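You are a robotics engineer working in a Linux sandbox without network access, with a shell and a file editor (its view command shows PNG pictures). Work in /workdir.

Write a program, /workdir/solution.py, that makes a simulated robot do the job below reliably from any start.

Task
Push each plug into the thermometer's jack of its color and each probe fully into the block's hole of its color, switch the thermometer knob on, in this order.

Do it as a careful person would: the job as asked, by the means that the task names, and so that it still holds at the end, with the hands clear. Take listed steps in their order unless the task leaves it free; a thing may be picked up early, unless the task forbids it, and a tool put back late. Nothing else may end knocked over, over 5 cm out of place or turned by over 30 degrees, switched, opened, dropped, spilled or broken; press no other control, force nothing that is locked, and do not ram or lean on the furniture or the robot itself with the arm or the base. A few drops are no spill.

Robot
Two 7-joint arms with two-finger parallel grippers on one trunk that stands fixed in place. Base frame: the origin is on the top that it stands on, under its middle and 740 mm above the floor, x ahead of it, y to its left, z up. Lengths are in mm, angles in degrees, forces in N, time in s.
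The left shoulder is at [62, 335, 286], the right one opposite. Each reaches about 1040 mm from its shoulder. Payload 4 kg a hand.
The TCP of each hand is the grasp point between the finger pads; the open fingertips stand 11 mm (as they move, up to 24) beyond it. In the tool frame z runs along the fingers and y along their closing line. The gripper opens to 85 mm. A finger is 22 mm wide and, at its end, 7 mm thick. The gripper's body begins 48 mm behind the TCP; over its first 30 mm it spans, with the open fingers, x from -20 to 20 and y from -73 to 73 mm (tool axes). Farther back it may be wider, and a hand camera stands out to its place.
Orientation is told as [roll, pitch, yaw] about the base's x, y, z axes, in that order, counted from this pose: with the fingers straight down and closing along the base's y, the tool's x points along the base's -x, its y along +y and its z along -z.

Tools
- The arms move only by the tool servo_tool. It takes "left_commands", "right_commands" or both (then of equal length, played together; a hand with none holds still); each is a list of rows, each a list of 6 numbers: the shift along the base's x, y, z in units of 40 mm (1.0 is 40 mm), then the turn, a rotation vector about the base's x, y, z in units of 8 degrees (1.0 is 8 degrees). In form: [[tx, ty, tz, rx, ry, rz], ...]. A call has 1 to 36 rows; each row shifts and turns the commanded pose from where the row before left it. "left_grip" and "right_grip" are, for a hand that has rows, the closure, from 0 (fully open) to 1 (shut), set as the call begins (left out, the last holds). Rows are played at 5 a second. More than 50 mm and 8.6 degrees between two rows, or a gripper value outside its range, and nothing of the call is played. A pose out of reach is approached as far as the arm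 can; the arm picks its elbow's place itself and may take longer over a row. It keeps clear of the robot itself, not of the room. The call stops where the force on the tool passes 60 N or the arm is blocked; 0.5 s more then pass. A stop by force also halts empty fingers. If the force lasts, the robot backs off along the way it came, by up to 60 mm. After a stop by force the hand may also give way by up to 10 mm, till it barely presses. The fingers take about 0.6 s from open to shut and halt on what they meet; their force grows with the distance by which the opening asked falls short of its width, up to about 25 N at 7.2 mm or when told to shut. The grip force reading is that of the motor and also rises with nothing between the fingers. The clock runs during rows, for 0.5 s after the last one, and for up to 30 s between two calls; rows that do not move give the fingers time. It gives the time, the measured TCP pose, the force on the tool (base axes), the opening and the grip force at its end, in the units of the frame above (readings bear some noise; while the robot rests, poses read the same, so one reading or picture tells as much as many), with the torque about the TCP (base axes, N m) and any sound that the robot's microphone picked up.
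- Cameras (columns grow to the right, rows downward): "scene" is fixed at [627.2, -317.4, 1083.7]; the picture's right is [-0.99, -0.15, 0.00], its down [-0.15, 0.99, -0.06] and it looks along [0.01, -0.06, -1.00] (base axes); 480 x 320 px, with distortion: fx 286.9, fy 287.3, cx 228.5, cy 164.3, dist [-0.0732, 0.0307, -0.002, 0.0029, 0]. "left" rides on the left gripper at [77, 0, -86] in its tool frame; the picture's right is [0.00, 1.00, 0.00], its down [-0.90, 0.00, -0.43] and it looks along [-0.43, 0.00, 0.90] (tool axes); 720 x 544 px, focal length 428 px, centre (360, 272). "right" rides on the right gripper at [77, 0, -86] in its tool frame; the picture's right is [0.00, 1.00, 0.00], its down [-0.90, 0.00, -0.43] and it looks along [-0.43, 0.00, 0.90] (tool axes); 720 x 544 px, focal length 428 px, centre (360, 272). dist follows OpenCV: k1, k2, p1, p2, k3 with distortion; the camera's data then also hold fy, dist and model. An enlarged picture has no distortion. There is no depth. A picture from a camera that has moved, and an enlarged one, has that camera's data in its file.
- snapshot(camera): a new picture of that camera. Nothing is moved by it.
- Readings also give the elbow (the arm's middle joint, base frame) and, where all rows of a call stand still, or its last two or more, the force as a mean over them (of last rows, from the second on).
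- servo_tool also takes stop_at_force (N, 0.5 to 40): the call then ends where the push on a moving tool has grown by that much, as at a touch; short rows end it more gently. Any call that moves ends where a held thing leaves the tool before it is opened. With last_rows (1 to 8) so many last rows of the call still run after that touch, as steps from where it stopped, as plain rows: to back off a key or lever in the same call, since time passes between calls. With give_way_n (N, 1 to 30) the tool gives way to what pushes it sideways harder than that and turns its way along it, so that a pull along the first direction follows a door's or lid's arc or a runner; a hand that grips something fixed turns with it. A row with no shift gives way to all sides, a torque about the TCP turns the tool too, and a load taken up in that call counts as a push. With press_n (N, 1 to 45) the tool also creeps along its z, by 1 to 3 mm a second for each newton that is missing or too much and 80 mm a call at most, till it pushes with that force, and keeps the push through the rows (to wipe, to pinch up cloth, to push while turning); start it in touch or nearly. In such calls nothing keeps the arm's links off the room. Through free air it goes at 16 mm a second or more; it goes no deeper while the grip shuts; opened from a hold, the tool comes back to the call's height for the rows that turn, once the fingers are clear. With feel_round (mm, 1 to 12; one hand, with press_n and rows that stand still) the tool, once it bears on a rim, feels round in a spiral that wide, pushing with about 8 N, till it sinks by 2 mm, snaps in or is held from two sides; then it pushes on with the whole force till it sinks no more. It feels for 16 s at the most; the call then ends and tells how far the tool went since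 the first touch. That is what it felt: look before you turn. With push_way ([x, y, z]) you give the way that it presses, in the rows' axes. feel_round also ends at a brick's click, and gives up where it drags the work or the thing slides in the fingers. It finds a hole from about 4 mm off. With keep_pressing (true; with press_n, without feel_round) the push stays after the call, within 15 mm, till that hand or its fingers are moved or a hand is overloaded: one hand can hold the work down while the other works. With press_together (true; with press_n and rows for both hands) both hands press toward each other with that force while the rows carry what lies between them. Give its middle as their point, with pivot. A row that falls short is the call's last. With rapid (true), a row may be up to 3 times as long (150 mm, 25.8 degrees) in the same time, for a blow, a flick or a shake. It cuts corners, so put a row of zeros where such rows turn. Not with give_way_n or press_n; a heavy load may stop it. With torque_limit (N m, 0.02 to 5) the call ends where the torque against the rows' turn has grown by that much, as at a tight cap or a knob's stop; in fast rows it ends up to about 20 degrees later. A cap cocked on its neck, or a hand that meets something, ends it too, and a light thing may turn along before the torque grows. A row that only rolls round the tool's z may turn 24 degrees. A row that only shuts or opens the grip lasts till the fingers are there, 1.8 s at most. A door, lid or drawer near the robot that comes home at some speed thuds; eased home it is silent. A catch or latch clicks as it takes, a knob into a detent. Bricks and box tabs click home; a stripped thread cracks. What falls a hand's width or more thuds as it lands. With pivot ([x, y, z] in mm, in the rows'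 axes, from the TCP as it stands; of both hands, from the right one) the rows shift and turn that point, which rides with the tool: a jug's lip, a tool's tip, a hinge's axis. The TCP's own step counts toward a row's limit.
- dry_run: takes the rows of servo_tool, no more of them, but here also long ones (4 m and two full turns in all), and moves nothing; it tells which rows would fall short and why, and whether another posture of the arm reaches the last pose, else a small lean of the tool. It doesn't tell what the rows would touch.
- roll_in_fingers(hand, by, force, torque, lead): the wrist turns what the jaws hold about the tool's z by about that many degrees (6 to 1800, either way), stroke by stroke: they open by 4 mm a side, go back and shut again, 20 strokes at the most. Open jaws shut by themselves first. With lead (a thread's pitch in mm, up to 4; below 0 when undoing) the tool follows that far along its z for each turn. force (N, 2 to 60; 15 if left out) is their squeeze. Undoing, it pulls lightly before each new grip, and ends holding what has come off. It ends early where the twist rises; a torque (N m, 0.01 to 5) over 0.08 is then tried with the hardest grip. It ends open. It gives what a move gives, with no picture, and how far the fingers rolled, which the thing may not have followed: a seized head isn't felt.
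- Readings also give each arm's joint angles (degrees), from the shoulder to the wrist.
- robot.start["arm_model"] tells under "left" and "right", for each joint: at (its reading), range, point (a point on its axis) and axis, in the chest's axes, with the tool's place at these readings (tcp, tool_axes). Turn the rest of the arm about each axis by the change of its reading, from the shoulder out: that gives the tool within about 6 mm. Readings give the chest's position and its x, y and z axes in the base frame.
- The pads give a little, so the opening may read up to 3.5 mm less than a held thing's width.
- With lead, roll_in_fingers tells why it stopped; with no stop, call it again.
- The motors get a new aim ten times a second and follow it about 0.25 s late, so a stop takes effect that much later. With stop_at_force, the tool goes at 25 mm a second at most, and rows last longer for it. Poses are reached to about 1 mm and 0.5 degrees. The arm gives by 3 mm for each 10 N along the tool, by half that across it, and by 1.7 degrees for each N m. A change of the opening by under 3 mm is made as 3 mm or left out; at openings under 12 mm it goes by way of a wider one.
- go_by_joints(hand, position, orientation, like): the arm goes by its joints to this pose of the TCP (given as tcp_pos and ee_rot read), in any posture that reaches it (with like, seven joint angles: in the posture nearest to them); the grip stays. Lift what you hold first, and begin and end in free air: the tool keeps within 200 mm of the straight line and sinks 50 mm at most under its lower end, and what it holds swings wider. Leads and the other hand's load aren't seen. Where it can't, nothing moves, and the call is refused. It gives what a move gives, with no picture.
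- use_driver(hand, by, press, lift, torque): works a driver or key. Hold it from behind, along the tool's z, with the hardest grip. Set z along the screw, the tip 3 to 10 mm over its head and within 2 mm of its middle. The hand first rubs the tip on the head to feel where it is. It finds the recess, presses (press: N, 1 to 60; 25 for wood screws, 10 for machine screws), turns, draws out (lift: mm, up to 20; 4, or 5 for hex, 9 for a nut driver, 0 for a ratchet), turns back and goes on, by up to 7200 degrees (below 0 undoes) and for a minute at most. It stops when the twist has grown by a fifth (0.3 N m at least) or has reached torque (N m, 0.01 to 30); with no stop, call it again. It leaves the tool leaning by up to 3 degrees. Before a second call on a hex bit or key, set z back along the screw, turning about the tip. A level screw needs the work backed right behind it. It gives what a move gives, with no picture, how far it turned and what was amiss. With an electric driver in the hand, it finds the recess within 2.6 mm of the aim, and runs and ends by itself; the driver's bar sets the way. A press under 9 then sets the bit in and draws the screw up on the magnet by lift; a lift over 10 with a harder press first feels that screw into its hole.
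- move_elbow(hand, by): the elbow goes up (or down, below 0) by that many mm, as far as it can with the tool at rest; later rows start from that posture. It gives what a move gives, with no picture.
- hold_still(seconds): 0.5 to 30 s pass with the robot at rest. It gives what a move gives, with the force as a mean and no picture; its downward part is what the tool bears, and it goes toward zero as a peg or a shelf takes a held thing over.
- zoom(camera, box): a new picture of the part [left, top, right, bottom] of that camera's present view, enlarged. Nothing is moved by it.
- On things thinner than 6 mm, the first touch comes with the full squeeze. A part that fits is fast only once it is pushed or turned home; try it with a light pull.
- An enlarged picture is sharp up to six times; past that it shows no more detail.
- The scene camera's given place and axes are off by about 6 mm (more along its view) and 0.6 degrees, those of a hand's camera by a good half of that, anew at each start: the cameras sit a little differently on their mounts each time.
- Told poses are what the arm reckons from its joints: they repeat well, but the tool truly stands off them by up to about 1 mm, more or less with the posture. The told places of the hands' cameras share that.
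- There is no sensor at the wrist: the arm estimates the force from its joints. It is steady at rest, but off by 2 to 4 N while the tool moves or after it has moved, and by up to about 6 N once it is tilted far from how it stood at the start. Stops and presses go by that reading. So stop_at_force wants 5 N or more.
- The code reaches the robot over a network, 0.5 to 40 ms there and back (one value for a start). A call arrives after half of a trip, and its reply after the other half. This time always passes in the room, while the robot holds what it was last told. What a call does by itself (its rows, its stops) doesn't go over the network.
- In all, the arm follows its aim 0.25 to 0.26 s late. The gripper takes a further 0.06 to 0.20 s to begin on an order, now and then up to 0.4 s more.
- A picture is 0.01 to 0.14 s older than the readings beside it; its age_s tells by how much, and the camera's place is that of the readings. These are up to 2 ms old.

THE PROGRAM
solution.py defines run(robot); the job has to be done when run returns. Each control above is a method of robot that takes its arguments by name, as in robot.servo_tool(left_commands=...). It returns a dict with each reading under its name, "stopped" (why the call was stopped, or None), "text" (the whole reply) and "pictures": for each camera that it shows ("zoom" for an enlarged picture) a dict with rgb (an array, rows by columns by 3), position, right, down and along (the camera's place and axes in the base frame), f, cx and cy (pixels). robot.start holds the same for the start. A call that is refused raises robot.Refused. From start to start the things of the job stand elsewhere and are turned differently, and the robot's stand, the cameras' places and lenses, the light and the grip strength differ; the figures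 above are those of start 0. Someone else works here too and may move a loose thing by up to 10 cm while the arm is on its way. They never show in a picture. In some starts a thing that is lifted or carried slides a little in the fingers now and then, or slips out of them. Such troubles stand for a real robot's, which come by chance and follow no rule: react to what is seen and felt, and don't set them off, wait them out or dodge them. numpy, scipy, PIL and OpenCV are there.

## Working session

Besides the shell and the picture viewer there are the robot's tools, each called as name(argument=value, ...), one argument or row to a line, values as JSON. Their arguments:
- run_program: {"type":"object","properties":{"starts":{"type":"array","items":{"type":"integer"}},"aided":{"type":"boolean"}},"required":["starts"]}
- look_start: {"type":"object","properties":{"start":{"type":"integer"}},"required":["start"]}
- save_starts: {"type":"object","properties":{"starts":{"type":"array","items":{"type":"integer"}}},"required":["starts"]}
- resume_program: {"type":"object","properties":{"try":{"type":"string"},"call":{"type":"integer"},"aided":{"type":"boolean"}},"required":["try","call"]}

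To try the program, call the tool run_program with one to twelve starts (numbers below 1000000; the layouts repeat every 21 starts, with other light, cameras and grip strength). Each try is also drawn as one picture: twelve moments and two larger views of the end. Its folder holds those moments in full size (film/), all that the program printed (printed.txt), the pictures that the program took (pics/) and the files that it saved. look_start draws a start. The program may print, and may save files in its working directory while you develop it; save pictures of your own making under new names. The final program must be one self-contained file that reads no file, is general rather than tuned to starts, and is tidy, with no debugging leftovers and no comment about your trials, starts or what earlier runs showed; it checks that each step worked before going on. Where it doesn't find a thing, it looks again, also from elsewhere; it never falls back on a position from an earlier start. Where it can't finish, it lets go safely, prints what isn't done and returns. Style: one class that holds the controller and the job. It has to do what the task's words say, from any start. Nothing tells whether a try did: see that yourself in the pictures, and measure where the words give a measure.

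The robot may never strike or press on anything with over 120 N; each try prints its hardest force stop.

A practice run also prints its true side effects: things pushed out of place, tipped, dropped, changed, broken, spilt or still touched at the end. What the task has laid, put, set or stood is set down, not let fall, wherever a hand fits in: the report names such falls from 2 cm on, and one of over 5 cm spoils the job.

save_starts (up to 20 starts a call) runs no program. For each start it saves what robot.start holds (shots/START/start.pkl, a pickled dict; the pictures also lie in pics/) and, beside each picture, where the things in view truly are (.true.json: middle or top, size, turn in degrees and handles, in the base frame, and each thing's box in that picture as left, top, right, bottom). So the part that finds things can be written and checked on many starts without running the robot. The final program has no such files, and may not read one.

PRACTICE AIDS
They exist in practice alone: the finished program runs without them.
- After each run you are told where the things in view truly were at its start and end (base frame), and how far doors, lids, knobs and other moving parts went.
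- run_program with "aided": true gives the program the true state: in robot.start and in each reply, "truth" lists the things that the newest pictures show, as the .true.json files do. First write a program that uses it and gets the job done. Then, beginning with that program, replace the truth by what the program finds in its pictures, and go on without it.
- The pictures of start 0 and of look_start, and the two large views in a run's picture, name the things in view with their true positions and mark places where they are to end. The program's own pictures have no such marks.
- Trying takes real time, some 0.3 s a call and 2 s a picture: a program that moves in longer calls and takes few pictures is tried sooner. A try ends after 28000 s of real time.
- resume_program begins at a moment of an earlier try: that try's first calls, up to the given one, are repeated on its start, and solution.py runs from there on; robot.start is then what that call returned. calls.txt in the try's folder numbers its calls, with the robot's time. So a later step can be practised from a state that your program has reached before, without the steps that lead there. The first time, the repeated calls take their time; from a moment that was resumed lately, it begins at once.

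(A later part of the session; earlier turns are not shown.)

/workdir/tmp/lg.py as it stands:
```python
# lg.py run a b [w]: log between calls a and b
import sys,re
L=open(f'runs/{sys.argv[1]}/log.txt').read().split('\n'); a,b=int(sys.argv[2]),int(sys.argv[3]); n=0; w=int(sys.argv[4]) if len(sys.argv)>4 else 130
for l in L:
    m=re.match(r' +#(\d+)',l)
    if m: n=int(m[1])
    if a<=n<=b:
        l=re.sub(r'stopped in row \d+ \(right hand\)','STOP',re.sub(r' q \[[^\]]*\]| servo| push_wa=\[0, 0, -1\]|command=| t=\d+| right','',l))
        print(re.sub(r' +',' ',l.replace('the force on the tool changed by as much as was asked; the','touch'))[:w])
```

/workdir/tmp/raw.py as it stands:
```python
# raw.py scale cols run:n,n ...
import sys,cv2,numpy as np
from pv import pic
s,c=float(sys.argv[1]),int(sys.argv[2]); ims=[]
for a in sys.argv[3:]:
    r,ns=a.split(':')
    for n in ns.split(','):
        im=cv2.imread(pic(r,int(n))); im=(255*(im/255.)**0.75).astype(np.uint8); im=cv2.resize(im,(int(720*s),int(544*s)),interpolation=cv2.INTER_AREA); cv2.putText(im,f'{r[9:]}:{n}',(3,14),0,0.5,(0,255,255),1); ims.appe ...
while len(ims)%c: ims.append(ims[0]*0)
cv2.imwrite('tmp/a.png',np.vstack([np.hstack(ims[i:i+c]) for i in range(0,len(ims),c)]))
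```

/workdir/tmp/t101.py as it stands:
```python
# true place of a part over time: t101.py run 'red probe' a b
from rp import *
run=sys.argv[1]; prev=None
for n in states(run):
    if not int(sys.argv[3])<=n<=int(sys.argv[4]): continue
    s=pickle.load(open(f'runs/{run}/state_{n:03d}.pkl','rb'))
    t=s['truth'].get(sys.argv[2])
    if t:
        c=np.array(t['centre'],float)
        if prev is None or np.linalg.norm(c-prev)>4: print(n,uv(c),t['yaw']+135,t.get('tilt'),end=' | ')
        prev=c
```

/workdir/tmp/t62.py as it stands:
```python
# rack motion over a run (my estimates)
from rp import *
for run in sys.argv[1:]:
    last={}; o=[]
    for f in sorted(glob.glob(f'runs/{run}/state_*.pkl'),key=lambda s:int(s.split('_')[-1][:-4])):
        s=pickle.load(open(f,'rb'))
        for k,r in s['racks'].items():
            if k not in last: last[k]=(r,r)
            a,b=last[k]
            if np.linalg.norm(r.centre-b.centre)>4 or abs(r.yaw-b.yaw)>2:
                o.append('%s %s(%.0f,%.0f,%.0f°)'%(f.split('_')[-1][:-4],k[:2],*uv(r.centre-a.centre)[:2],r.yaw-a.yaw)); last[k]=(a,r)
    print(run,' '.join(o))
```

run_program(
  starts=[250,251,252,253,254,255,256,257,258,259,260,261],
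  aided=true,
)

```text
start 250: the program ran to its end; ended at 1497 s after 924 calls; force stops 0; side effects: none; picture: runs/058_start250/film.png
truly, at the start (base frame, mm): red lead middle [884.0, -483.0, 2.0]; red plug middle [814.0, -588.0, 6.0], turned -46.0 degrees; red probe middle [758.0, -581.0, 7.0], turned -46.0 degrees; yellow lead middle [797.0, -418.0, 2.0]; yellow plug middle [750.0, -530.0, 6.0], turned -21.0 degrees; yellow probe middle [699.0, -547.0, 7.0], turned -21.0 degrees; green lead middle [593.0, -69.0, 3.0]; green plug middle [522.0, -155.0, 6.0], turned -26.0 degrees; green probe middle [464.0, -160.0, 7.0], turned -32.0 degrees; blue lead middle [921.0, -533.0, 2.0]; blue plug middle [865.0, -646.0, 6.0], turned -36.0 degrees; blue probe middle [810.0, -649.0, 7.0], turned -36.0 degrees; purple lead middle [548.0, -132.0, 2.0]; purple plug middle [510.0, -253.0, 6.0], turned -27.0 degrees; purple probe middle [456.0, -263.0, 7.0], turned -27.0 degrees; thermometer knob middle [636.0, -467.0, 43.0], turned to 0.0 degrees (shut 0.0, open 90.0)
truly, at the end (base frame, mm): red lead middle [607.0, -300.0, 81.0]; red plug middle [591.0, -303.0, 46.0], turned -98.0 degrees; red probe middle [645.0, -251.0, 70.0], turned -1.0 degrees; yellow lead middle [678.0, -376.0, 114.0]; yellow plug middle [614.0, -338.0, 46.0], turned -128.0 degrees; yellow probe middle [676.0, -279.0, 70.0], turned -119.0 degrees; green lead middle [735.0, -325.0, 110.0]; green plug middle [637.0, -374.0, 46.0], turned -50.0 degrees; green probe middle [706.0, -308.0, 70.0], turned 18.0 degrees; blue lead middle [748.0, -340.0, 88.0]; blue plug middle [659.0, -409.0, 46.0], turned -69.0 degrees; blue probe middle [737.0, -337.0, 70.0], turned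 -116.0 degrees; purple lead middle [689.0, -383.0, 84.0]; purple plug middle [682.0, -444.0, 46.0], turned 154.0 degrees; purple probe middle [767.0, -366.0, 70.0], turned 167.0 degrees; thermometer knob middle [635.0, -467.0, 43.0], turned to 90.0 degrees (shut 0.0, open 90.0)
truly, parts that move: thermometer knob turns from 0 (shut) to 90 (open) degrees: 0 at the start, 0 to 90 on the way, 90 at the end
All plugs and probes are in, and the knob is on.
real 1198 s

start 251: the program ran to its end; ended at 2249 s after 1192 calls; force stops 0; side effects: none; picture: runs/058_start251/film.png
truly, at the start (base frame, mm): red lead middle [874.0, -494.0, 2.0]; red plug middle [797.0, -593.0, 6.0], turned -48.0 degrees; red probe middle [742.0, -584.0, 7.0], turned -48.0 degrees; yellow lead middle [840.0, -342.0, 2.0]; yellow plug middle [814.0, -466.0, 6.0], turned -21.0 degrees; yellow probe middle [762.0, -482.0, 7.0], turned -21.0 degrees; green lead middle [494.0, -97.0, 2.0]; green plug middle [440.0, -211.0, 6.0], turned -35.0 degrees; green probe middle [385.0, -215.0, 7.0], turned -35.0 degrees; blue lead middle [941.0, -606.0, 2.0]; blue plug middle [850.0, -693.0, 6.0], turned -56.0 degrees; blue probe middle [797.0, -676.0, 7.0], turned -56.0 degrees; purple lead middle [555.0, -149.0, 2.0]; purple plug middle [511.0, -268.0, 6.0], turned -30.0 degrees; purple probe middle [457.0, -276.0, 7.0], turned -30.0 degrees; thermometer knob middle [658.0, -456.0, 43.0], turned to 0.0 degrees (shut 0.0, open 90.0)
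truly, at the end (base frame, mm): red lead middle [557.0, -244.0, 102.0]; red plug middle [571.0, -297.0, 46.0], turned -65.0 degrees; red probe middle [644.0, -247.0, 70.0], turned 166.0 degrees; yellow lead middle [656.0, -346.0, 80.0]; yellow plug middle [600.0, -327.0, 46.0], turned -143.0 degrees; yellow probe middle [678.0, -271.0, 70.0], turned 140.0 degrees; green lead middle [671.0, -268.0, 90.0]; green plug middle [630.0, -356.0, 46.0], turned -43.0 degrees; green probe middle [713.0, -295.0, 70.0], turned -111.0 degrees; blue lead middle [640.0, -319.0, 88.0]; blue plug middle [660.0, -386.0, 46.0], turned -63.0 degrees; blue probe middle [747.0, -319.0, 70.0], turned -155.0 degrees; purple lead middle [700.0, -326.0, 99.0]; purple plug middle [690.0, -416.0, 46.0], turned -47.0 degrees; purple probe middle [782.0, -343.0, 71.0], turned 54.0 degrees; thermometer knob middle [649.0, -448.0, 43.0], turned to 90.0 degrees (shut 0.0, open 90.0)
truly, parts that move: thermometer knob turns from 0 (shut) to 90 (open) degrees: 0 at the start, 0 to 90 on the way, 90 at the end
All plugs and probes are in, and the knob is on.
real 2307 s

start 252: the program ran to its end; ended at 1257 s after 777 calls; force stops 0; side effects: none; picture: runs/058_start252/film.png
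truly, at the start (base frame, mm): red lead middle [872.0, -500.0, 2.0]; red plug middle [793.0, -599.0, 6.0], turned -49.0 degrees; red probe middle [738.0, -589.0, 7.0], turned -49.0 degrees; yellow lead middle [829.0, -430.0, 2.0]; yellow plug middle [749.0, -528.0, 6.0], turned -48.0 degrees; yellow probe middle [695.0, -518.0, 7.0], turned -48.0 degrees; green lead middle [477.0, -141.0, 2.0]; green plug middle [405.0, -246.0, 6.0], turned -44.0 degrees; green probe middle [351.0, -240.0, 7.0], turned -44.0 degrees; blue lead middle [939.0, -522.0, 2.0]; blue plug middle [893.0, -640.0, 6.0], turned -31.0 degrees; blue probe middle [838.0, -647.0, 7.0], turned -31.0 degrees; purple lead middle [573.0, -187.0, 2.0]; purple plug middle [492.0, -285.0, 6.0], turned -49.0 degrees; purple probe middle [438.0, -275.0, 7.0], turned -49.0 degrees; thermometer knob middle [666.0, -441.0, 43.0], turned to 0.0 degrees (shut 0.0, open 90.0)
truly, at the end (base frame, mm): red lead middle [678.0, -321.0, 108.0]; red plug middle [590.0, -288.0, 46.0], turned -62.0 degrees; red probe middle [675.0, -235.0, 70.0], turned 177.0 degrees; yellow lead middle [658.0, -305.0, 102.0]; yellow plug middle [619.0, -318.0, 46.0], turned -71.0 degrees; yellow probe middle [701.0, -269.0, 70.0], turned -99.0 degrees; green lead middle [695.0, -264.0, 90.0]; green plug middle [647.0, -349.0, 46.0], turned -52.0 degrees; green probe middle [727.0, -302.0, 70.0], turned -5.0 degrees; blue lead middle [767.0, -335.0, 87.0]; blue plug middle [676.0, -380.0, 46.0], turned -59.0 degrees; blue probe middle [752.0, -335.0, 70.0], turned -128.0 degrees; purple lead middle [700.0, -342.0, 97.0]; purple plug middle [705.0, -410.0, 46.0], turned -48.0 degrees; purple probe middle [778.0, -368.0, 70.0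], turned -108.0 degrees; thermometer knob middle [663.0, -442.0, 43.0], turned to 90.0 degrees (shut 0.0, open 90.0)
truly, parts that move: thermometer knob turns from 0 (shut) to 90 (open) degrees: 0 at the start, 0 to 90 on the way, 90 at the end
All plugs and probes are in, and the knob is on.
real 983 s

start 253: the program ran to its end; ended at 1853 s after 1050 calls; force stops 0; side effects: none; picture: runs/058_start253/film.png
truly, at the start (base frame, mm): red lead middle [849.0, -498.0, 2.0]; red plug middle [788.0, -608.0, 6.0], turned -39.0 degrees; red probe middle [732.0, -607.0, 7.0], turned -39.0 degrees; yellow lead middle [836.0, -367.0, 2.0]; yellow plug middle [798.0, -488.0, 6.0], turned -27.0 degrees; yellow probe middle [744.0, -498.0, 7.0], turned -27.0 degrees; green lead middle [579.0, -88.0, 2.0]; green plug middle [504.0, -190.0, 6.0], turned -46.0 degrees; green probe middle [450.0, -183.0, 7.0], turned -46.0 degrees; blue lead middle [990.0, -508.0, 2.0]; blue plug middle [937.0, -622.0, 6.0], turned -35.0 degrees; blue probe middle [882.0, -626.0, 7.0], turned -35.0 degrees; purple lead middle [580.0, -186.0, 2.0]; purple plug middle [504.0, -287.0, 6.0], turned -46.0 degrees; purple probe middle [450.0, -279.0, 7.0], turned -46.0 degrees; thermometer knob middle [660.0, -455.0, 43.0], turned to 0.0 degrees (shut 0.0, open 90.0)
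truly, at the end (base frame, mm): red lead middle [676.0, -306.0, 121.0]; red plug middle [590.0, -310.0, 46.0], turned -43.0 degrees; red probe middle [651.0, -214.0, 70.0], turned -139.0 degrees; yellow lead middle [638.0, -302.0, 92.0]; yellow plug middle [618.0, -342.0, 46.0], turned -75.0 degrees; yellow probe middle [675.0, -249.0, 70.0], turned 23.0 degrees; green lead middle [654.0, -292.0, 71.0]; green plug middle [646.0, -373.0, 46.0], turned -50.0 degrees; green probe middle [699.0, -283.0, 70.0], turned -167.0 degrees; blue lead middle [667.0, -310.0, 102.0]; blue plug middle [674.0, -404.0, 46.0], turned -112.0 degrees; blue probe middle [722.0, -318.0, 70.0], turned -15.0 degrees; purple lead middle [678.0, -347.0, 92.0]; purple plug middle [702.0, -436.0, 46.0], turned -40.0 degrees; purple probe middle [746.0, -353.0, 70.0], turned -134.0 degrees; thermometer knob middle [659.0, -466.0, 43.0], turned to 90.0 degrees (shut 0.0, open 90.0)
truly, parts that move: thermometer knob turns from 0 (shut) to 90 (open) degrees: 0 at the start, 0 to 90 on the way, 90 at the end
All plugs and probes are in, and the knob is on.
real 1789 s

start 254: the program ran to its end; ended at 1834 s after 1122 calls; force stops 0; side effects: none; picture: runs/058_start254/film.png
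truly, at the start (base frame, mm): red lead middle [869.0, -426.0, 3.0]; red plug middle [835.0, -551.0, 6.0], turned -27.0 degrees; red probe middle [782.0, -558.0, 7.0], turned -31.0 degrees; yellow lead middle [825.0, -437.0, 3.0]; yellow plug middle [739.0, -530.0, 6.0], turned -42.0 degrees; yellow probe middle [686.0, -516.0, 7.0], turned -49.0 degrees; green lead middle [530.0, -63.0, 2.0]; green plug middle [483.0, -181.0, 6.0], turned -31.0 degrees; green probe middle [429.0, -188.0, 7.0], turned -31.0 degrees; blue lead middle [944.0, -547.0, 2.0]; blue plug middle [881.0, -656.0, 6.0], turned -40.0 degrees; blue probe middle [825.0, -654.0, 7.0], turned -40.0 degrees; purple lead middle [561.0, -220.0, 2.0]; purple plug middle [474.0, -316.0, 6.0], turned -63.0 degrees; purple probe middle [425.0, -294.0, 7.0], turned -63.0 degrees; thermometer knob middle [663.0, -445.0, 43.0], turned to 0.0 degrees (shut 0.0, open 90.0)
truly, at the end (base frame, mm): red lead middle [568.0, -234.0, 81.0]; red plug middle [590.0, -299.0, 46.0], turned -49.0 degrees; red probe middle [643.0, -217.0, 70.0], turned -114.0 degrees; yellow lead middle [709.0, -327.0, 110.0]; yellow plug middle [623.0, -324.0, 46.0], turned -74.0 degrees; yellow probe middle [671.0, -248.0, 70.0], turned 154.0 degrees; green lead middle [654.0, -285.0, 72.0]; green plug middle [657.0, -350.0, 46.0], turned -36.0 degrees; green probe middle [699.0, -280.0, 70.0], turned -64.0 degrees; blue lead middle [779.0, -350.0, 88.0]; blue plug middle [691.0, -375.0, 46.0], turned -47.0 degrees; blue probe middle [727.0, -311.0, 70.0], turned 3.0 degrees; purple lead middle [701.0, -355.0, 77.0]; purple plug middle [724.0, -400.0, 46.0], turned 59.0 degrees; purple probe middle [755.0, -342.0, 70.0], turned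 -55.0 degrees; thermometer knob middle [688.0, -438.0, 43.0], turned to 89.9 degrees (shut 0.0, open 90.0)
truly, parts that move: thermometer knob turns from 0 (shut) to 90 (open) degrees: 0 at the start, 0 to 90 on the way, 89.9 at the end
Setback in install purple plug - it is not in its socket
All plugs and probes are in, and the knob is on.
real 1420 s

start 255: the program ran to its end; ended at 1274 s after 786 calls; force stops 0; side effects: none; picture: runs/058_start255/film.png
truly, at the start (base frame, mm): red lead middle [879.0, -479.0, 2.0]; red plug middle [804.0, -581.0, 6.0], turned -46.0 degrees; red probe middle [749.0, -573.0, 7.0], turned -46.0 degrees; yellow lead middle [870.0, -369.0, 2.0]; yellow plug middle [816.0, -483.0, 6.0], turned -35.0 degrees; yellow probe middle [762.0, -487.0, 7.0], turned -35.0 degrees; green lead middle [524.0, -114.0, 2.0]; green plug middle [445.0, -213.0, 6.0], turned -48.0 degrees; green probe middle [391.0, -204.0, 7.0], turned -48.0 degrees; blue probe middle [920.0, -556.0, 7.0], turned -72.0 degrees; purple lead middle [577.0, -154.0, 2.0]; purple plug middle [512.0, -262.0, 6.0], turned -41.0 degrees; purple probe middle [457.0, -260.0, 7.0], turned -41.0 degrees; thermometer knob middle [641.0, -459.0, 43.0], turned to 0.0 degrees (shut 0.0, open 90.0); meat thermometer middle [607.0, -385.0, 17.0], turned -49.0 degrees; probe block middle [722.0, -291.0, 40.0], turned -49.0 degrees
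truly, at the end (base frame, mm): red lead middle [671.0, -323.0, 124.0]; red plug middle [575.0, -295.0, 46.0], turned -47.0 degrees; red probe middle [668.0, -227.0, 70.0], turned -86.0 degrees; yellow lead middle [694.0, -346.0, 118.0]; yellow plug middle [601.0, -328.0, 46.0], turned -70.0 degrees; yellow probe middle [695.0, -259.0, 70.0], turned -163.0 degrees; green lead middle [658.0, -288.0, 76.0]; green plug middle [628.0, -361.0, 46.0], turned -47.0 degrees; green probe middle [722.0, -291.0, 70.0], turned -35.0 degrees; blue lead middle [692.0, -387.0, 87.0]; blue plug middle [654.0, -393.0, 46.0], turned -79.0 degrees; blue probe middle [750.0, -323.0, 70.0], turned 88.0 degrees; purple lead middle [696.0, -346.0, 99.0]; purple plug middle [681.0, -426.0, 46.0], turned -45.0 degrees; purple probe middle [777.0, -355.0, 70.0], turned -31.0 degrees; thermometer knob middle [636.0, -454.0, 43.0], turned to 90.0 degrees (shut 0.0, open 90.0)
truly, parts that move: thermometer knob turns from 0 (shut) to 90 (open) degrees: 0 at the start, 0 to 90 on the way, 90 at the end
All plugs and probes are in, and the knob is on.
real 971 s

start 256: the program ran to its end; ended at 1233 s after 777 calls; force stops 0; side effects: none; picture: runs/058_start256/film.png
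truly, at the start (base frame, mm): red lead middle [862.0, -489.0, 2.0]; red plug middle [794.0, -596.0, 6.0], turned -42.0 degrees; red probe middle [738.0, -591.0, 7.0], turned -42.0 degrees; yellow lead middle [809.0, -405.0, 2.0]; yellow plug middle [752.0, -518.0, 6.0], turned -36.0 degrees; yellow probe middle [698.0, -520.0, 7.0], turned -36.0 degrees; green lead middle [485.0, -105.0, 2.0]; green plug middle [436.0, -222.0, 6.0], turned -32.0 degrees; green probe middle [382.0, -227.0, 7.0], turned -32.0 degrees; blue lead middle [956.0, -502.0, 2.0]; blue plug middle [898.0, -614.0, 6.0], turned -37.0 degrees; blue probe middle [843.0, -615.0, 7.0], turned -37.0 degrees; purple lead middle [530.0, -179.0, 2.0]; purple plug middle [484.0, -297.0, 6.0], turned -31.0 degrees; purple probe middle [429.0, -304.0, 7.0], turned -31.0 degrees; thermometer knob middle [654.0, -453.0, 43.0], turned to 0.0 degrees (shut 0.0, open 90.0)
truly, at the end (base frame, mm): red lead middle [563.0, -250.0, 98.0]; red plug middle [590.0, -332.0, 46.0], turned -88.0 degrees; red probe middle [644.0, -206.0, 70.0], turned 166.0 degrees; yellow lead middle [655.0, -312.0, 87.0]; yellow plug middle [603.0, -372.0, 46.0], turned -77.0 degrees; yellow probe middle [675.0, -235.0, 70.0], turned 63.0 degrees; green lead middle [661.0, -309.0, 74.0]; green plug middle [616.0, -412.0, 46.0], turned -78.0 degrees; green probe middle [705.0, -264.0, 70.0], turned -122.0 degrees; blue lead middle [714.0, -406.0, 90.0]; blue plug middle [628.0, -452.0, 46.0], turned -123.0 degrees; blue probe middle [736.0, -293.0, 70.0], turned 8.0 degrees; purple lead middle [680.0, -375.0, 92.0]; purple plug middle [641.0, -492.0, 46.0], turned -75.0 degrees; purple probe middle [766.0, -322.0, 70.0],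 turned -90.0 degrees; thermometer knob middle [590.0, -502.0, 43.0], turned to 90.0 degrees (shut 0.0, open 90.0)
truly, parts that move: thermometer knob turns from 0 (shut) to 90 (open) degrees: 0 at the start, 0 to 90 on the way, 90 at the end
All plugs and probes are in, and the knob is on.
real 1012 s

start 257: the program ran to its end; ended at 1575 s after 943 calls; force stops 0; side effects: none; picture: runs/058_start257/film.png
truly, at the start (base frame, mm): red lead middle [870.0, -482.0, 3.0]; red plug middle [799.0, -586.0, 6.0], turned -44.0 degrees; red probe middle [743.0, -581.0, 7.0], turned -44.0 degrees; yellow lead middle [819.0, -419.0, 2.0]; yellow plug middle [751.0, -526.0, 6.0], turned -41.0 degrees; yellow probe middle [697.0, -524.0, 7.0], turned -41.0 degrees; green lead middle [551.0, -45.0, 2.0]; green plug middle [509.0, -164.0, 6.0], turned -29.0 degrees; green probe middle [454.0, -173.0, 7.0], turned -29.0 degrees; blue lead middle [943.0, -489.0, 3.0]; blue plug middle [934.0, -615.0, 6.0], turned -12.0 degrees; blue probe middle [883.0, -639.0, 7.0], turned -17.0 degrees; purple lead middle [641.0, -117.0, 2.0]; purple plug middle [575.0, -218.0, 6.0], turned -43.0 degrees; purple probe middle [521.0, -213.0, 7.0], turned -43.0 degrees; thermometer knob middle [656.0, -459.0, 43.0], turned to 0.0 degrees (shut 0.0, open 90.0)
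truly, at the end (base frame, mm): red lead middle [633.0, -308.0, 104.0]; red plug middle [577.0, -310.0, 46.0], turned -50.0 degrees; red probe middle [654.0, -232.0, 70.0], turned 127.0 degrees; yellow lead middle [611.0, -245.0, 77.0]; yellow plug middle [607.0, -339.0, 46.0], turned -71.0 degrees; yellow probe middle [684.0, -261.0, 70.0], turned 166.0 degrees; green lead middle [661.0, -291.0, 89.0]; green plug middle [637.0, -368.0, 46.0], turned -44.0 degrees; green probe middle [714.0, -291.0, 70.0], turned 12.0 degrees; blue lead middle [761.0, -378.0, 75.0]; blue plug middle [667.0, -397.0, 46.0], turned 28.0 degrees; blue probe middle [744.0, -320.0, 70.0], turned -180.0 degrees; purple lead middle [711.0, -344.0, 75.0]; purple plug middle [697.0, -426.0, 46.0], turned -68.0 degrees; purple probe middle [774.0, -349.0, 70.0], turned 12.0 degrees; thermometer knob middle [657.0, -459.0, 43.0], turned to 90.0 degrees (shut 0.0, open 90.0)
truly, parts that move: thermometer knob turns from 0 (shut) to 90 (open) degrees: 0 at the start, 0 to 90 on the way, 90 at the end
All plugs and probes are in, and the knob is on.
real 1241 s

start 258: the program ran to its end; ended at 1718 s after 988 calls; force stops 0; side effects: none; picture: runs/058_start258/film.png
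truly, at the start (base frame, mm): red lead middle [888.0, -435.0, 2.0]; red plug middle [831.0, -548.0, 6.0], turned -36.0 degrees; red probe middle [776.0, -549.0, 7.0], turned -36.0 degrees; yellow lead middle [835.0, -404.0, 2.0]; yellow plug middle [763.0, -508.0, 6.0], turned -44.0 degrees; yellow probe middle [708.0, -503.0, 7.0], turned -44.0 degrees; green lead middle [524.0, -55.0, 2.0]; green plug middle [493.0, -177.0, 6.0], turned -24.0 degrees; green probe middle [440.0, -191.0, 7.0], turned -24.0 degrees; blue lead middle [1023.0, -480.0, 4.0]; blue plug middle [966.0, -588.0, 6.0], turned -64.0 degrees; blue probe middle [916.0, -565.0, 7.0], turned -64.0 degrees; purple lead middle [583.0, -184.0, 2.0]; purple plug middle [509.0, -289.0, 6.0], turned -51.0 degrees; purple probe middle [456.0, -278.0, 7.0], turned -51.0 degrees; thermometer knob middle [659.0, -458.0, 43.0], turned to 0.0 degrees (shut 0.0, open 90.0)
truly, at the end (base frame, mm): red lead middle [549.0, -241.0, 85.0]; red plug middle [588.0, -305.0, 46.0], turned -63.0 degrees; red probe middle [623.0, -247.0, 70.0], turned -175.0 degrees; yellow lead middle [709.0, -297.0, 100.0]; yellow plug middle [616.0, -336.0, 46.0], turned -73.0 degrees; yellow probe middle [658.0, -271.0, 70.0], turned -96.0 degrees; green lead middle [690.0, -269.0, 83.0]; green plug middle [645.0, -367.0, 46.0], turned -52.0 degrees; green probe middle [693.0, -295.0, 70.0], turned -30.0 degrees; blue lead middle [746.0, -381.0, 111.0]; blue plug middle [673.0, -398.0, 46.0], turned -122.0 degrees; blue probe middle [728.0, -319.0, 70.0], turned 102.0 degrees; purple lead middle [697.0, -347.0, 95.0]; purple plug middle [701.0, -429.0, 46.0], turned -90.0 degrees; purple probe middle [762.0, -342.0, 70.0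], turned 25.0 degrees; thermometer knob middle [658.0, -460.0, 43.0], turned to 90.0 degrees (shut 0.0, open 90.0)
truly, parts that move: thermometer knob turns from 0 (shut) to 90 (open) degrees: 0 at the start, 0 to 90 on the way, 90 at the end
All plugs and probes are in, and the knob is on.
real 1605 s

start 259: the program ran to its end; ended at 1418 s after 879 calls; force stops 0; side effects: none; picture: runs/058_start259/film.png
truly, at the start (base frame, mm): red lead middle [890.0, -477.0, 2.0]; red plug middle [813.0, -578.0, 6.0], turned -47.0 degrees; red probe middle [758.0, -569.0, 7.0], turned -47.0 degrees; yellow lead middle [881.0, -359.0, 2.0]; yellow plug middle [809.0, -457.0, 6.0], turned -48.0 degrees; yellow probe middle [756.0, -448.0, 7.0], turned -48.0 degrees; green lead middle [538.0, -36.0, 2.0]; green plug middle [505.0, -158.0, 6.0], turned -25.0 degrees; green probe middle [452.0, -171.0, 7.0], turned -25.0 degrees; blue lead middle [916.0, -542.0, 2.0]; blue plug middle [854.0, -652.0, 6.0], turned -39.0 degrees; blue probe middle [799.0, -651.0, 7.0], turned -39.0 degrees; purple lead middle [573.0, -157.0, 2.0]; purple plug middle [508.0, -266.0, 6.0], turned -40.0 degrees; purple probe middle [454.0, -265.0, 7.0], turned -40.0 degrees; thermometer knob middle [653.0, -453.0, 43.0], turned to 0.0 degrees (shut 0.0, open 90.0)
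truly, at the end (base frame, mm): red lead middle [582.0, -212.0, 63.0]; red plug middle [591.0, -298.0, 46.0], turned -44.0 degrees; red probe middle [633.0, -224.0, 70.0], turned 148.0 degrees; yellow lead middle [596.0, -262.0, 79.0]; yellow plug middle [617.0, -331.0, 46.0], turned -70.0 degrees; yellow probe middle [664.0, -253.0, 70.0], turned -130.0 degrees; green lead middle [745.0, -309.0, 95.0]; green plug middle [644.0, -363.0, 46.0], turned -53.0 degrees; green probe middle [695.0, -281.0, 70.0], turned -123.0 degrees; blue lead middle [763.0, -352.0, 90.0]; blue plug middle [670.0, -396.0, 46.0], turned -66.0 degrees; blue probe middle [726.0, -309.0, 70.0], turned -114.0 degrees; purple lead middle [700.0, -332.0, 105.0]; purple plug middle [697.0, -428.0, 46.0], turned -60.0 degrees; purple probe middle [757.0, -337.0, 70.0], turned 35.0 degrees; thermometer knob middle [653.0, -457.0, 43.0], turned to 90.0 degrees (shut 0.0, open 90.0)
truly, parts that move: thermometer knob turns from 0 (shut) to 90 (open) degrees: 0 at the start, 0 to 90 on the way, 90 at the end
All plugs and probes are in, and the knob is on.
real 1146 s

start 260: the program ran to its end; ended at 1754 s after 1058 calls; force stops 0; side effects: none; picture: runs/058_start260/film.png
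truly, at the start (base frame, mm): red lead middle [881.0, -444.0, 2.0]; red plug middle [823.0, -556.0, 6.0], turned -35.0 degrees; red probe middle [768.0, -559.0, 7.0], turned -35.0 degrees; yellow lead middle [813.0, -426.0, 2.0]; yellow plug middle [739.0, -529.0, 6.0], turned -45.0 degrees; yellow probe middle [685.0, -523.0, 7.0], turned -45.0 degrees; green lead middle [503.0, -115.0, 2.0]; green plug middle [436.0, -222.0, 6.0], turned -42.0 degrees; green probe middle [381.0, -218.0, 7.0], turned -42.0 degrees; blue lead middle [954.0, -449.0, 2.0]; blue plug middle [940.0, -575.0, 6.0], turned -16.0 degrees; blue probe middle [889.0, -596.0, 7.0], turned -16.0 degrees; purple lead middle [561.0, -198.0, 2.0]; purple plug middle [494.0, -306.0, 6.0], turned -41.0 degrees; purple probe middle [440.0, -303.0, 7.0], turned -41.0 degrees; thermometer knob middle [654.0, -453.0, 43.0], turned to 0.0 degrees (shut 0.0, open 90.0)
truly, at the end (base frame, mm): red lead middle [573.0, -224.0, 100.0]; red plug middle [581.0, -300.0, 46.0], turned -70.0 degrees; red probe middle [653.0, -205.0, 70.0], turned 107.0 degrees; yellow lead middle [702.0, -311.0, 113.0]; yellow plug middle [609.0, -331.0, 46.0], turned -68.0 degrees; yellow probe middle [682.0, -236.0, 70.0], turned -132.0 degrees; green lead middle [654.0, -275.0, 73.0]; green plug middle [638.0, -362.0, 46.0], turned -37.0 degrees; green probe middle [710.0, -268.0, 70.0], turned -50.0 degrees; blue lead middle [726.0, -353.0, 101.0]; blue plug middle [666.0, -392.0, 46.0], turned 73.0 degrees; blue probe middle [738.0, -299.0, 70.0], turned 138.0 degrees; purple lead middle [697.0, -333.0, 89.0]; purple plug middle [695.0, -423.0, 46.0], turned -72.0 degrees; purple probe middle [766.0, -330.0, 70.0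], turned 14.0 degrees; thermometer knob middle [652.0, -454.0, 43.0], turned to 90.0 degrees (shut 0.0, open 90.0)
truly, parts that move: thermometer knob turns from 0 (shut) to 90 (open) degrees: 0 at the start, 0 to 90 on the way, 90 at the end
Setback in install blue plug - there is no free spot to lay it down
Setback in install blue plug - there is no way to grip it
Setback in install blue plug - the fingers did not close on it alone
Setback in install blue plug - the fingers did not close on it alone
Setback in install blue plug - the fingers did not close on it alone
All plugs and probes are in, and the knob is on.
real 1264 s

start 261: the program ran to its end; ended at 1411 s after 871 calls; force stops 0; side effects: none; picture: runs/058_start261/film.png
truly, at the start (base frame, mm): red lead middle [946.0, -433.0, 3.0]; red plug middle [865.0, -526.0, 6.0], turned -47.0 degrees; red probe middle [810.0, -517.0, 7.0], turned -47.0 degrees; yellow lead middle [784.0, -444.0, 2.0]; yellow plug middle [717.0, -547.0, 6.0], turned -34.0 degrees; yellow probe middle [663.0, -551.0, 7.0], turned -34.0 degrees; green lead middle [484.0, -100.0, 2.0]; green plug middle [433.0, -216.0, 6.0], turned -33.0 degrees; green probe middle [378.0, -220.0, 7.0], turned -33.0 degrees; blue lead middle [916.0, -499.0, 2.0]; blue plug middle [914.0, -625.0, 6.0], turned -11.0 degrees; blue probe middle [865.0, -651.0, 7.0], turned -11.0 degrees; purple lead middle [538.0, -193.0, 2.0]; purple plug middle [477.0, -304.0, 6.0], turned -38.0 degrees; purple probe middle [423.0, -305.0, 7.0], turned -38.0 degrees; thermometer knob middle [663.0, -442.0, 43.0], turned to 0.0 degrees (shut 0.0, open 90.0)
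truly, at the end (base frame, mm): red lead middle [595.0, -251.0, 106.0]; red plug middle [574.0, -297.0, 46.0], turned -65.0 degrees; red probe middle [653.0, -225.0, 70.0], turned -176.0 degrees; yellow lead middle [595.0, -282.0, 69.0]; yellow plug middle [605.0, -324.0, 46.0], turned -72.0 degrees; yellow probe middle [681.0, -256.0, 70.0], turned 167.0 degrees; green lead middle [651.0, -276.0, 89.0]; green plug middle [637.0, -352.0, 46.0], turned -48.0 degrees; green probe middle [710.0, -287.0, 70.0], turned 128.0 degrees; blue lead middle [761.0, -378.0, 96.0]; blue plug middle [668.0, -380.0, 46.0], turned 178.0 degrees; blue probe middle [739.0, -318.0, 70.0], turned -177.0 degrees; purple lead middle [683.0, -347.0, 94.0]; purple plug middle [699.0, -408.0, 46.0], turned -48.0 degrees; purple probe middle [767.0, -348.0, 70.0], turned -19.0 degrees; thermometer knob middle [661.0, -443.0, 43.0], turned to 90.0 degrees (shut 0.0, open 90.0)
truly, parts that move: thermometer knob turns from 0 (shut) to 90 (open) degrees: 0 at the start, 0 to 90 on the way, 90 at the end
All plugs and probes are in, and the knob is on.
real 1141 s
```

```bash
cd /workdir; export PYTHONPATH=$PYTHONPATH:tmp; python tmp/t62.py 058_start25{0,1,2,3,4,5,6,7,8,9} 058_start26{0,1} | cut -c1-400; for s in 256 260 254 251; do python tmp/ev2.py 058_start$s | cut -c1-300; done
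```

```text
058_start250 924 pl(2,1,-4°)
058_start251 019 pl(3,3,0°) 019 pr(3,3,1°) 376 pl(-12,-1,2°) 381 pr(3,11,7°) 620 pr(19,-11,-4°) 763 pr(19,-7,-0°) 925 pr(19,-4,4°) 1021 pr(6,9,15°) 1192 pl(-7,5,-2°)
058_start252 777 pl(2,0,-3°)
058_start253 270 pl(5,-3,-1°) 821 pr(-2,3,-3°) 1050 pl(11,-1,-4°)
058_start254 025 pl(-5,-4,-1°) 025 pr(-5,-5,-1°) 077 pl(-6,-4,5°) 089 pl(-1,3,9°) 967 pr(-2,-2,1°) 1122 pl(3,9,6°)
058_start255 019 pl(1,5,0°) 211 pl(-7,5,1°) 293 pr(2,4,1°) 786 pl(-3,7,-2°)
058_start256 015 pl(5,-2,-1°) 015 pr(5,1,0°) 623 pl(24,-54,-25°) 777 pl(26,-52,-28°)
058_start257 943 pl(4,5,-2°)
058_start258 314 pl(3,-3,1°) 608 pr(5,1,0°) 752 pr(6,3,5°) 765 pr(7,2,7°) 988 pl(6,2,-2°)
058_start259 022 pr(-1,4,0°) 879 pl(3,3,-2°)
058_start260 017 pl(2,-5,1°) 017 pr(3,-5,-0°) 1058 pl(4,-4,-1°)
058_start261 015 pl(-4,-2,0°) 015 pr(-3,-5,2°)
058_start256 
18 purple plug 39 seat snap out=-1 felt=-0.2 
68 green plug 97 seat snap out=0 felt=-0.3 
127 yellow plug 155 lay(764,62,-0) 169 seat snap out=-0.5 felt=0.1 
199 red plug 226 lay(765,62,-0) 242 seat snap out=0 felt=-0.3 
275 red probe park 297 lay(582,48,25) 
300 yellow probe park 319 lay(518,70,15) 
322 blue plug 343 lay(704,52,150) 359 seat snap out=0 felt=0.1 
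389 blue probe park 413 lay(955,95,155) 416 check_row out=-2 out=-1.5 out=-1 out=-2 out=0.5 
419 green probe 434 seat arch-1 pt=-0.,-0. snap out=0.5 felt=0.2 
469 purple probe 490 seat arch-1 pt=0.4,-0.2 snap out=1 felt=0.0 
528 blue probe 549 seat arch-1 561 brush 573 brush pt=0.2,-0.4 snap out=-0.5 felt=0.0 
608 yellow probe 634 seat arch1 pt=-0.3,-1.6 snap out=0 out=-0.5 felt=0.6 
679 red probe 704 seat arch-1 pt=-0.1,0.2 snap out=0 out=0 felt=-0.0 748 check_row out=-0.5 out=-1 out=0.5 out=-0.5 out=1 755 check_row out=-1.5 out=-1 out=-0.5 out=-2 out=0.5 758 switch
058_start260 
19 purple plug 38 lay(725,51,135) 52 seat snap out=-1 felt=-0.4 
83 green plug 108 seat snap out=-0.5 felt=-0.2 
137 yellow plug 163 lay(765,61,15) 177 seat snap out=-0.5 felt=0.3 
207 red plug 234 lay(765,61,-0) 248 seat snap out=-1.5 felt=-0.0 
280 red probe park 302 lay(660,48,155) 
305 yellow probe park 323 lay(533,83,-10) 
326 blue plug 344 examine 348 tow 348 lift_clear 371 !! lay_down there is no free spot to lay it down 372 lay(785,51,-15) 
375 blue plug 399 lay(865,71,165) 417 lay(759,47,10) 447 examine 452 examine 456 tow 456 lift_clear 482 lay(759,49,10) 485 !! tow there is no way to grip it 
485 blue plug 506 !! pick the fingers did not close on it alone 
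506 blue plug 527 !! pick the fingers did not close on it alone 
527 blue plug 549 !! pick the fingers did not close on it alone 
549 blue plug 555 lift_clear 582 lay(760,46,12) 614 lay(730,64,10) 628 seat snap out=-1.5 felt=-0.1 
659 blue probe park 683 lay(856,62,155) 686 check_row out=-2 out=0 out=-1 out=-1.5 out=-0.5 
689 green probe 706 seat arch-1 pt=-0.5,-0.4 snap out=0.5 out=0.5 felt=-0.3 
750 purple probe 771 seat arch-1 pt=0.1,-0.2 snap out=-0.5 felt=-0.1 
804 blue probe 811 turn(purple,80) 839 seat arch-1 pt=0.5,-3.5 snap out=0.5 felt=-0.2 
878 yellow probe 885 turn(green,80) 913 seat arch1 pt=-0.7,-1.9 snap out=-2 out=-0.5 felt=-0.1 
959 red probe 984 seat arch-1 pt=-0.2,0.1 snap out=0 out=-1 felt=-0.0 1028 check_row out=0 out=-1.5 out=1 out=-0.5 out=0 1035 check_row out=-2 out=-1.5 out=0.5 out=-2 out=0 1039 switch
058_start254 
27 purple plug 46 lay(644,59,135) 60 seat feel 70 < enter False 70 draw_out feel 83 < enter False 83 draw_out 97 brush feel out=5 out=None out=None felt=Non out=None out=None felt=Non out=None out=None felt=Non out=None out=None felt=Non out=None out=None felt=Non out=-2 felt=Non out=None out=None 2
247 purple plug 261 seat snap out=-0.5 felt=-0.1 
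291 green plug 298 turn(purple,-80) 312 turn(purple,-80) 344 seat snap out=0 felt=0.0 
372 yellow plug 387 lift_clear 412 lay(872,109,86) 431 lay(750,79,30) 449 seat snap out=0.5 out=0 felt=Non out=1 out=-0.5 felt=-0.2 
509 red plug 537 lay(769,69,-0) 555 seat snap out=0.5 felt=-0.1 
582 red probe park 606 lay(517,123,-18) 
609 yellow probe park 627 lay(622,58,22) 
630 blue plug 633 turn(purple,-80) 647 turn(purple,-80) 678 lay(769,59,-0) 696 seat snap out=-0.5 felt=-0.2 
726 blue probe park 750 lay(960,83,147) 753 check_row out=-0.5 out=1.5 out=-2 out=-0.5 out=0.5 
756 green probe 770 seat arch-1 pt=0.3,-0.1 out=3 out=3 snap felt=0.8 out=1 felt=0.1 
821 purple probe 844 lay(739,67,22) 858 seat arch-1 pt=-0.,-0. snap out=1.5 felt=0.2 
891 blue probe 912 seat arch1 pt=0.1,-0.3 snap out=0.5 felt=0.1 
946 yellow probe 953 turn(green,80) 981 seat arch1 pt=-0.4,-0.5 snap out=-0.5 out=0 felt=-0.0 
1027 red probe 1051 seat arch-1 pt=-0.1,-0.6 snap out=1 out=0.5 felt=0.2 1093 check_row out=-1 out=-1 out=-2 out=-1.5 out=0 1100 check_row out=-1.5 out=0.5 out=1 out=1 out=0.5 1103 switch
058_start251 
21 purple plug 40 seat snap out=-0.5 felt=0.0 
70 green plug 96 seat snap out=-0.5 felt=0.1 
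125 yellow plug 151 lay(768,63,0) 166 seat snap out=0.5 felt=0.0 
193 red plug 220 lay(768,63,0) 238 seat snap out=-1 felt=0.2 
265 red probe park 288 lay(498,73,-8) 
291 yellow probe park 298 examine 310 NUDGE 312 examine 324 NUDGE 326 examine 338 NUDGE 340 examine 352 NUDGE 354 examine 
359 blue plug 362 turn(yellow,-80) 394 lay(774,53,0) 412 seat snap out=-1 felt=0.3 
441 blue probe park 465 lay(852,67,-176) 468 check_row out=-1.5 out=-1.5 out=0 out=-1 out=0 
471 green probe 486 seat arch-1 pt=-0.3,0. snap out=-1 felt=0.5 
517 purple probe 543 lay(956,84,149) 557 seat arch-1 pt=0.4,-0.3 snap out=0 felt=0.4 
591 blue probe 598 turn(purple,80) 631 seat arch-1 pt=0.1,-0.4 out=0 out=1.5 snap felt=2.9 out=2 felt=2.9 out=1 felt=3.0 out=2.5 felt=3.3 out=1.5 710 draw_out out=19.5 730 draw_out out=36.5 750 draw_out pop 761 seat arch-1 773 brush 785 brush pt=0.6,-0.5 out=-1 out=1 felt=2.9 out=3 felt=2.5 out=2 fe
995 yellow probe 1002 turn(green,80) 1035 lay(452,117,19) 1050 seat arch-1 pt=0.3,-1.2 pt=-0.3,0.3 snap out=0.5 out=0 felt=-0.0 
1100 red probe 1122 seat arch-1 pt=0.,-0.5 snap out=-0.5 out=-1 felt=0.7 1163 check_row out=-1 out=-0.5 out=-2 out=-0.5 out=1.5 1170 check_row out=-2 out=0.5 out=1 out=-2 out=0 1173 switch
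```

```bash
cd /workdir; export PYTHONPATH=$PYTHONPATH:tmp; python tmp/t101.py 058_start256 'thermometer knob' 380 640 | cut -c1-600; python tmp/lg.py 058_start256 536 553 | cut -c1-130; S=$(grep -o '#[0-9]* snapshot right' runs/058_start256/log.txt | tr -d '#a-z ' | awk '$1>530 && $1<625' | paste -sd,); echo $S; python tmp/raw.py 0.5 4 058_start256:$S
```

```text
 #536 3 grip=0.0 [727. 262.5 217.1] F [-1.9 -0.4 0.3] w 85.1 
> sweep (((blue,probe)))
 #537 10 [614.8 92.1 345.6] F [-0.4 0.1 -0.3] w 85.1 
 #538 snapshot
loose (<red probe c=[585.4 43.6 7. ] hd=21 sl=0 m=0.07>,<yellow probe c=[532.5 77.1 7. ] hd=52 sl=0 m=0.08>,<blue probe c=[958.2 1
< entangled False
> inspect ((blue,probe))
 #539 16 [957.9 30.8 145.6] F [-0.8 -0.6 0.1] w 85.1 
 #540 snapshot
< inspect (<blue probe c=[958.5 101.5 7. ] hd=156 sl=-0 m=0.06>,<view 540>)
 truth [985. 88.4 7. ] hd 155.0 tilt 90 err [ 0.8 0.7 -0. ]
< choose_grip <grip 33 0 7 r0 cost 0>
< choose_grip None
> hover (<blue probe c=[958.5 101.5 7. ] hd=156 sl=-0 m=0.06>,<view 540>,<grip 33 0 7 r0 cost 0>)
 #541 3 grip=0.47 [957.8 30.9 145.5] F [-0.9 -0.6 0.1] w 45.1 
 #542 21 [945.5 106.9 81.6] F [-0.8 -0.9 -0.4] w 45.1 
 #543 snapshot
< hover <blue probe c=[958.3 101.4 7. ] hd=156 sl=0 m=0.12>
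 truth [985. 88.4 7. ] hd 155.0 tilt 90 err [ 0.7 0.7 -0.1]
> pick (<blue probe c=[958.3 101.4 7. ] hd=156 sl=0 m=0.12>,<grip 33 0 7 r0 cost -1>)
 #544 3 grip=0.71 [945.6 106.7 81.7] F [-0.7 -0.9 -0.4] w 25.3 
 #545 3 [946.5 107. 43. ] F [-0.6 -0. -0.8] w 25.3 
 #546 7 stop_at=6 [946.4 107.3 26. ] F [-0.8 -0.6 2.7] w 25.3 
 #547 4 grip=1.0 [946.6 107.1 26.3] F [-0.5 -0.6 3.4] w 13.6 
 #548 4 [945.5 106.9 68.8] F [ 0.1 0.4 -2.6] w 13.6 
 #549 snapshot
< snagged False
> seat ()
 #550 23 [730.2 149.8 238.6] F [-0.4 -0.3 -1.3] w 13.6 
 #551 snapshot
< arch_side -1
 #552 5 [772.6 156. 237.6] F [-1.8 -0.3 -0.9] w 13.6 
 #553 snapshot
535,538,540,543,549,551,553,555,567,581,600,620,623Traceback (most recent call last):
  File "/workdir/tmp/t101.py", line 10, in <module>
    if prev is None or np.linalg.norm(c-prev)>4: print(n,uv(c),t['yaw']+135,t.get('tilt'),end=' | ')
                                                               ~^^^^^^^
KeyError: 'yaw'
```

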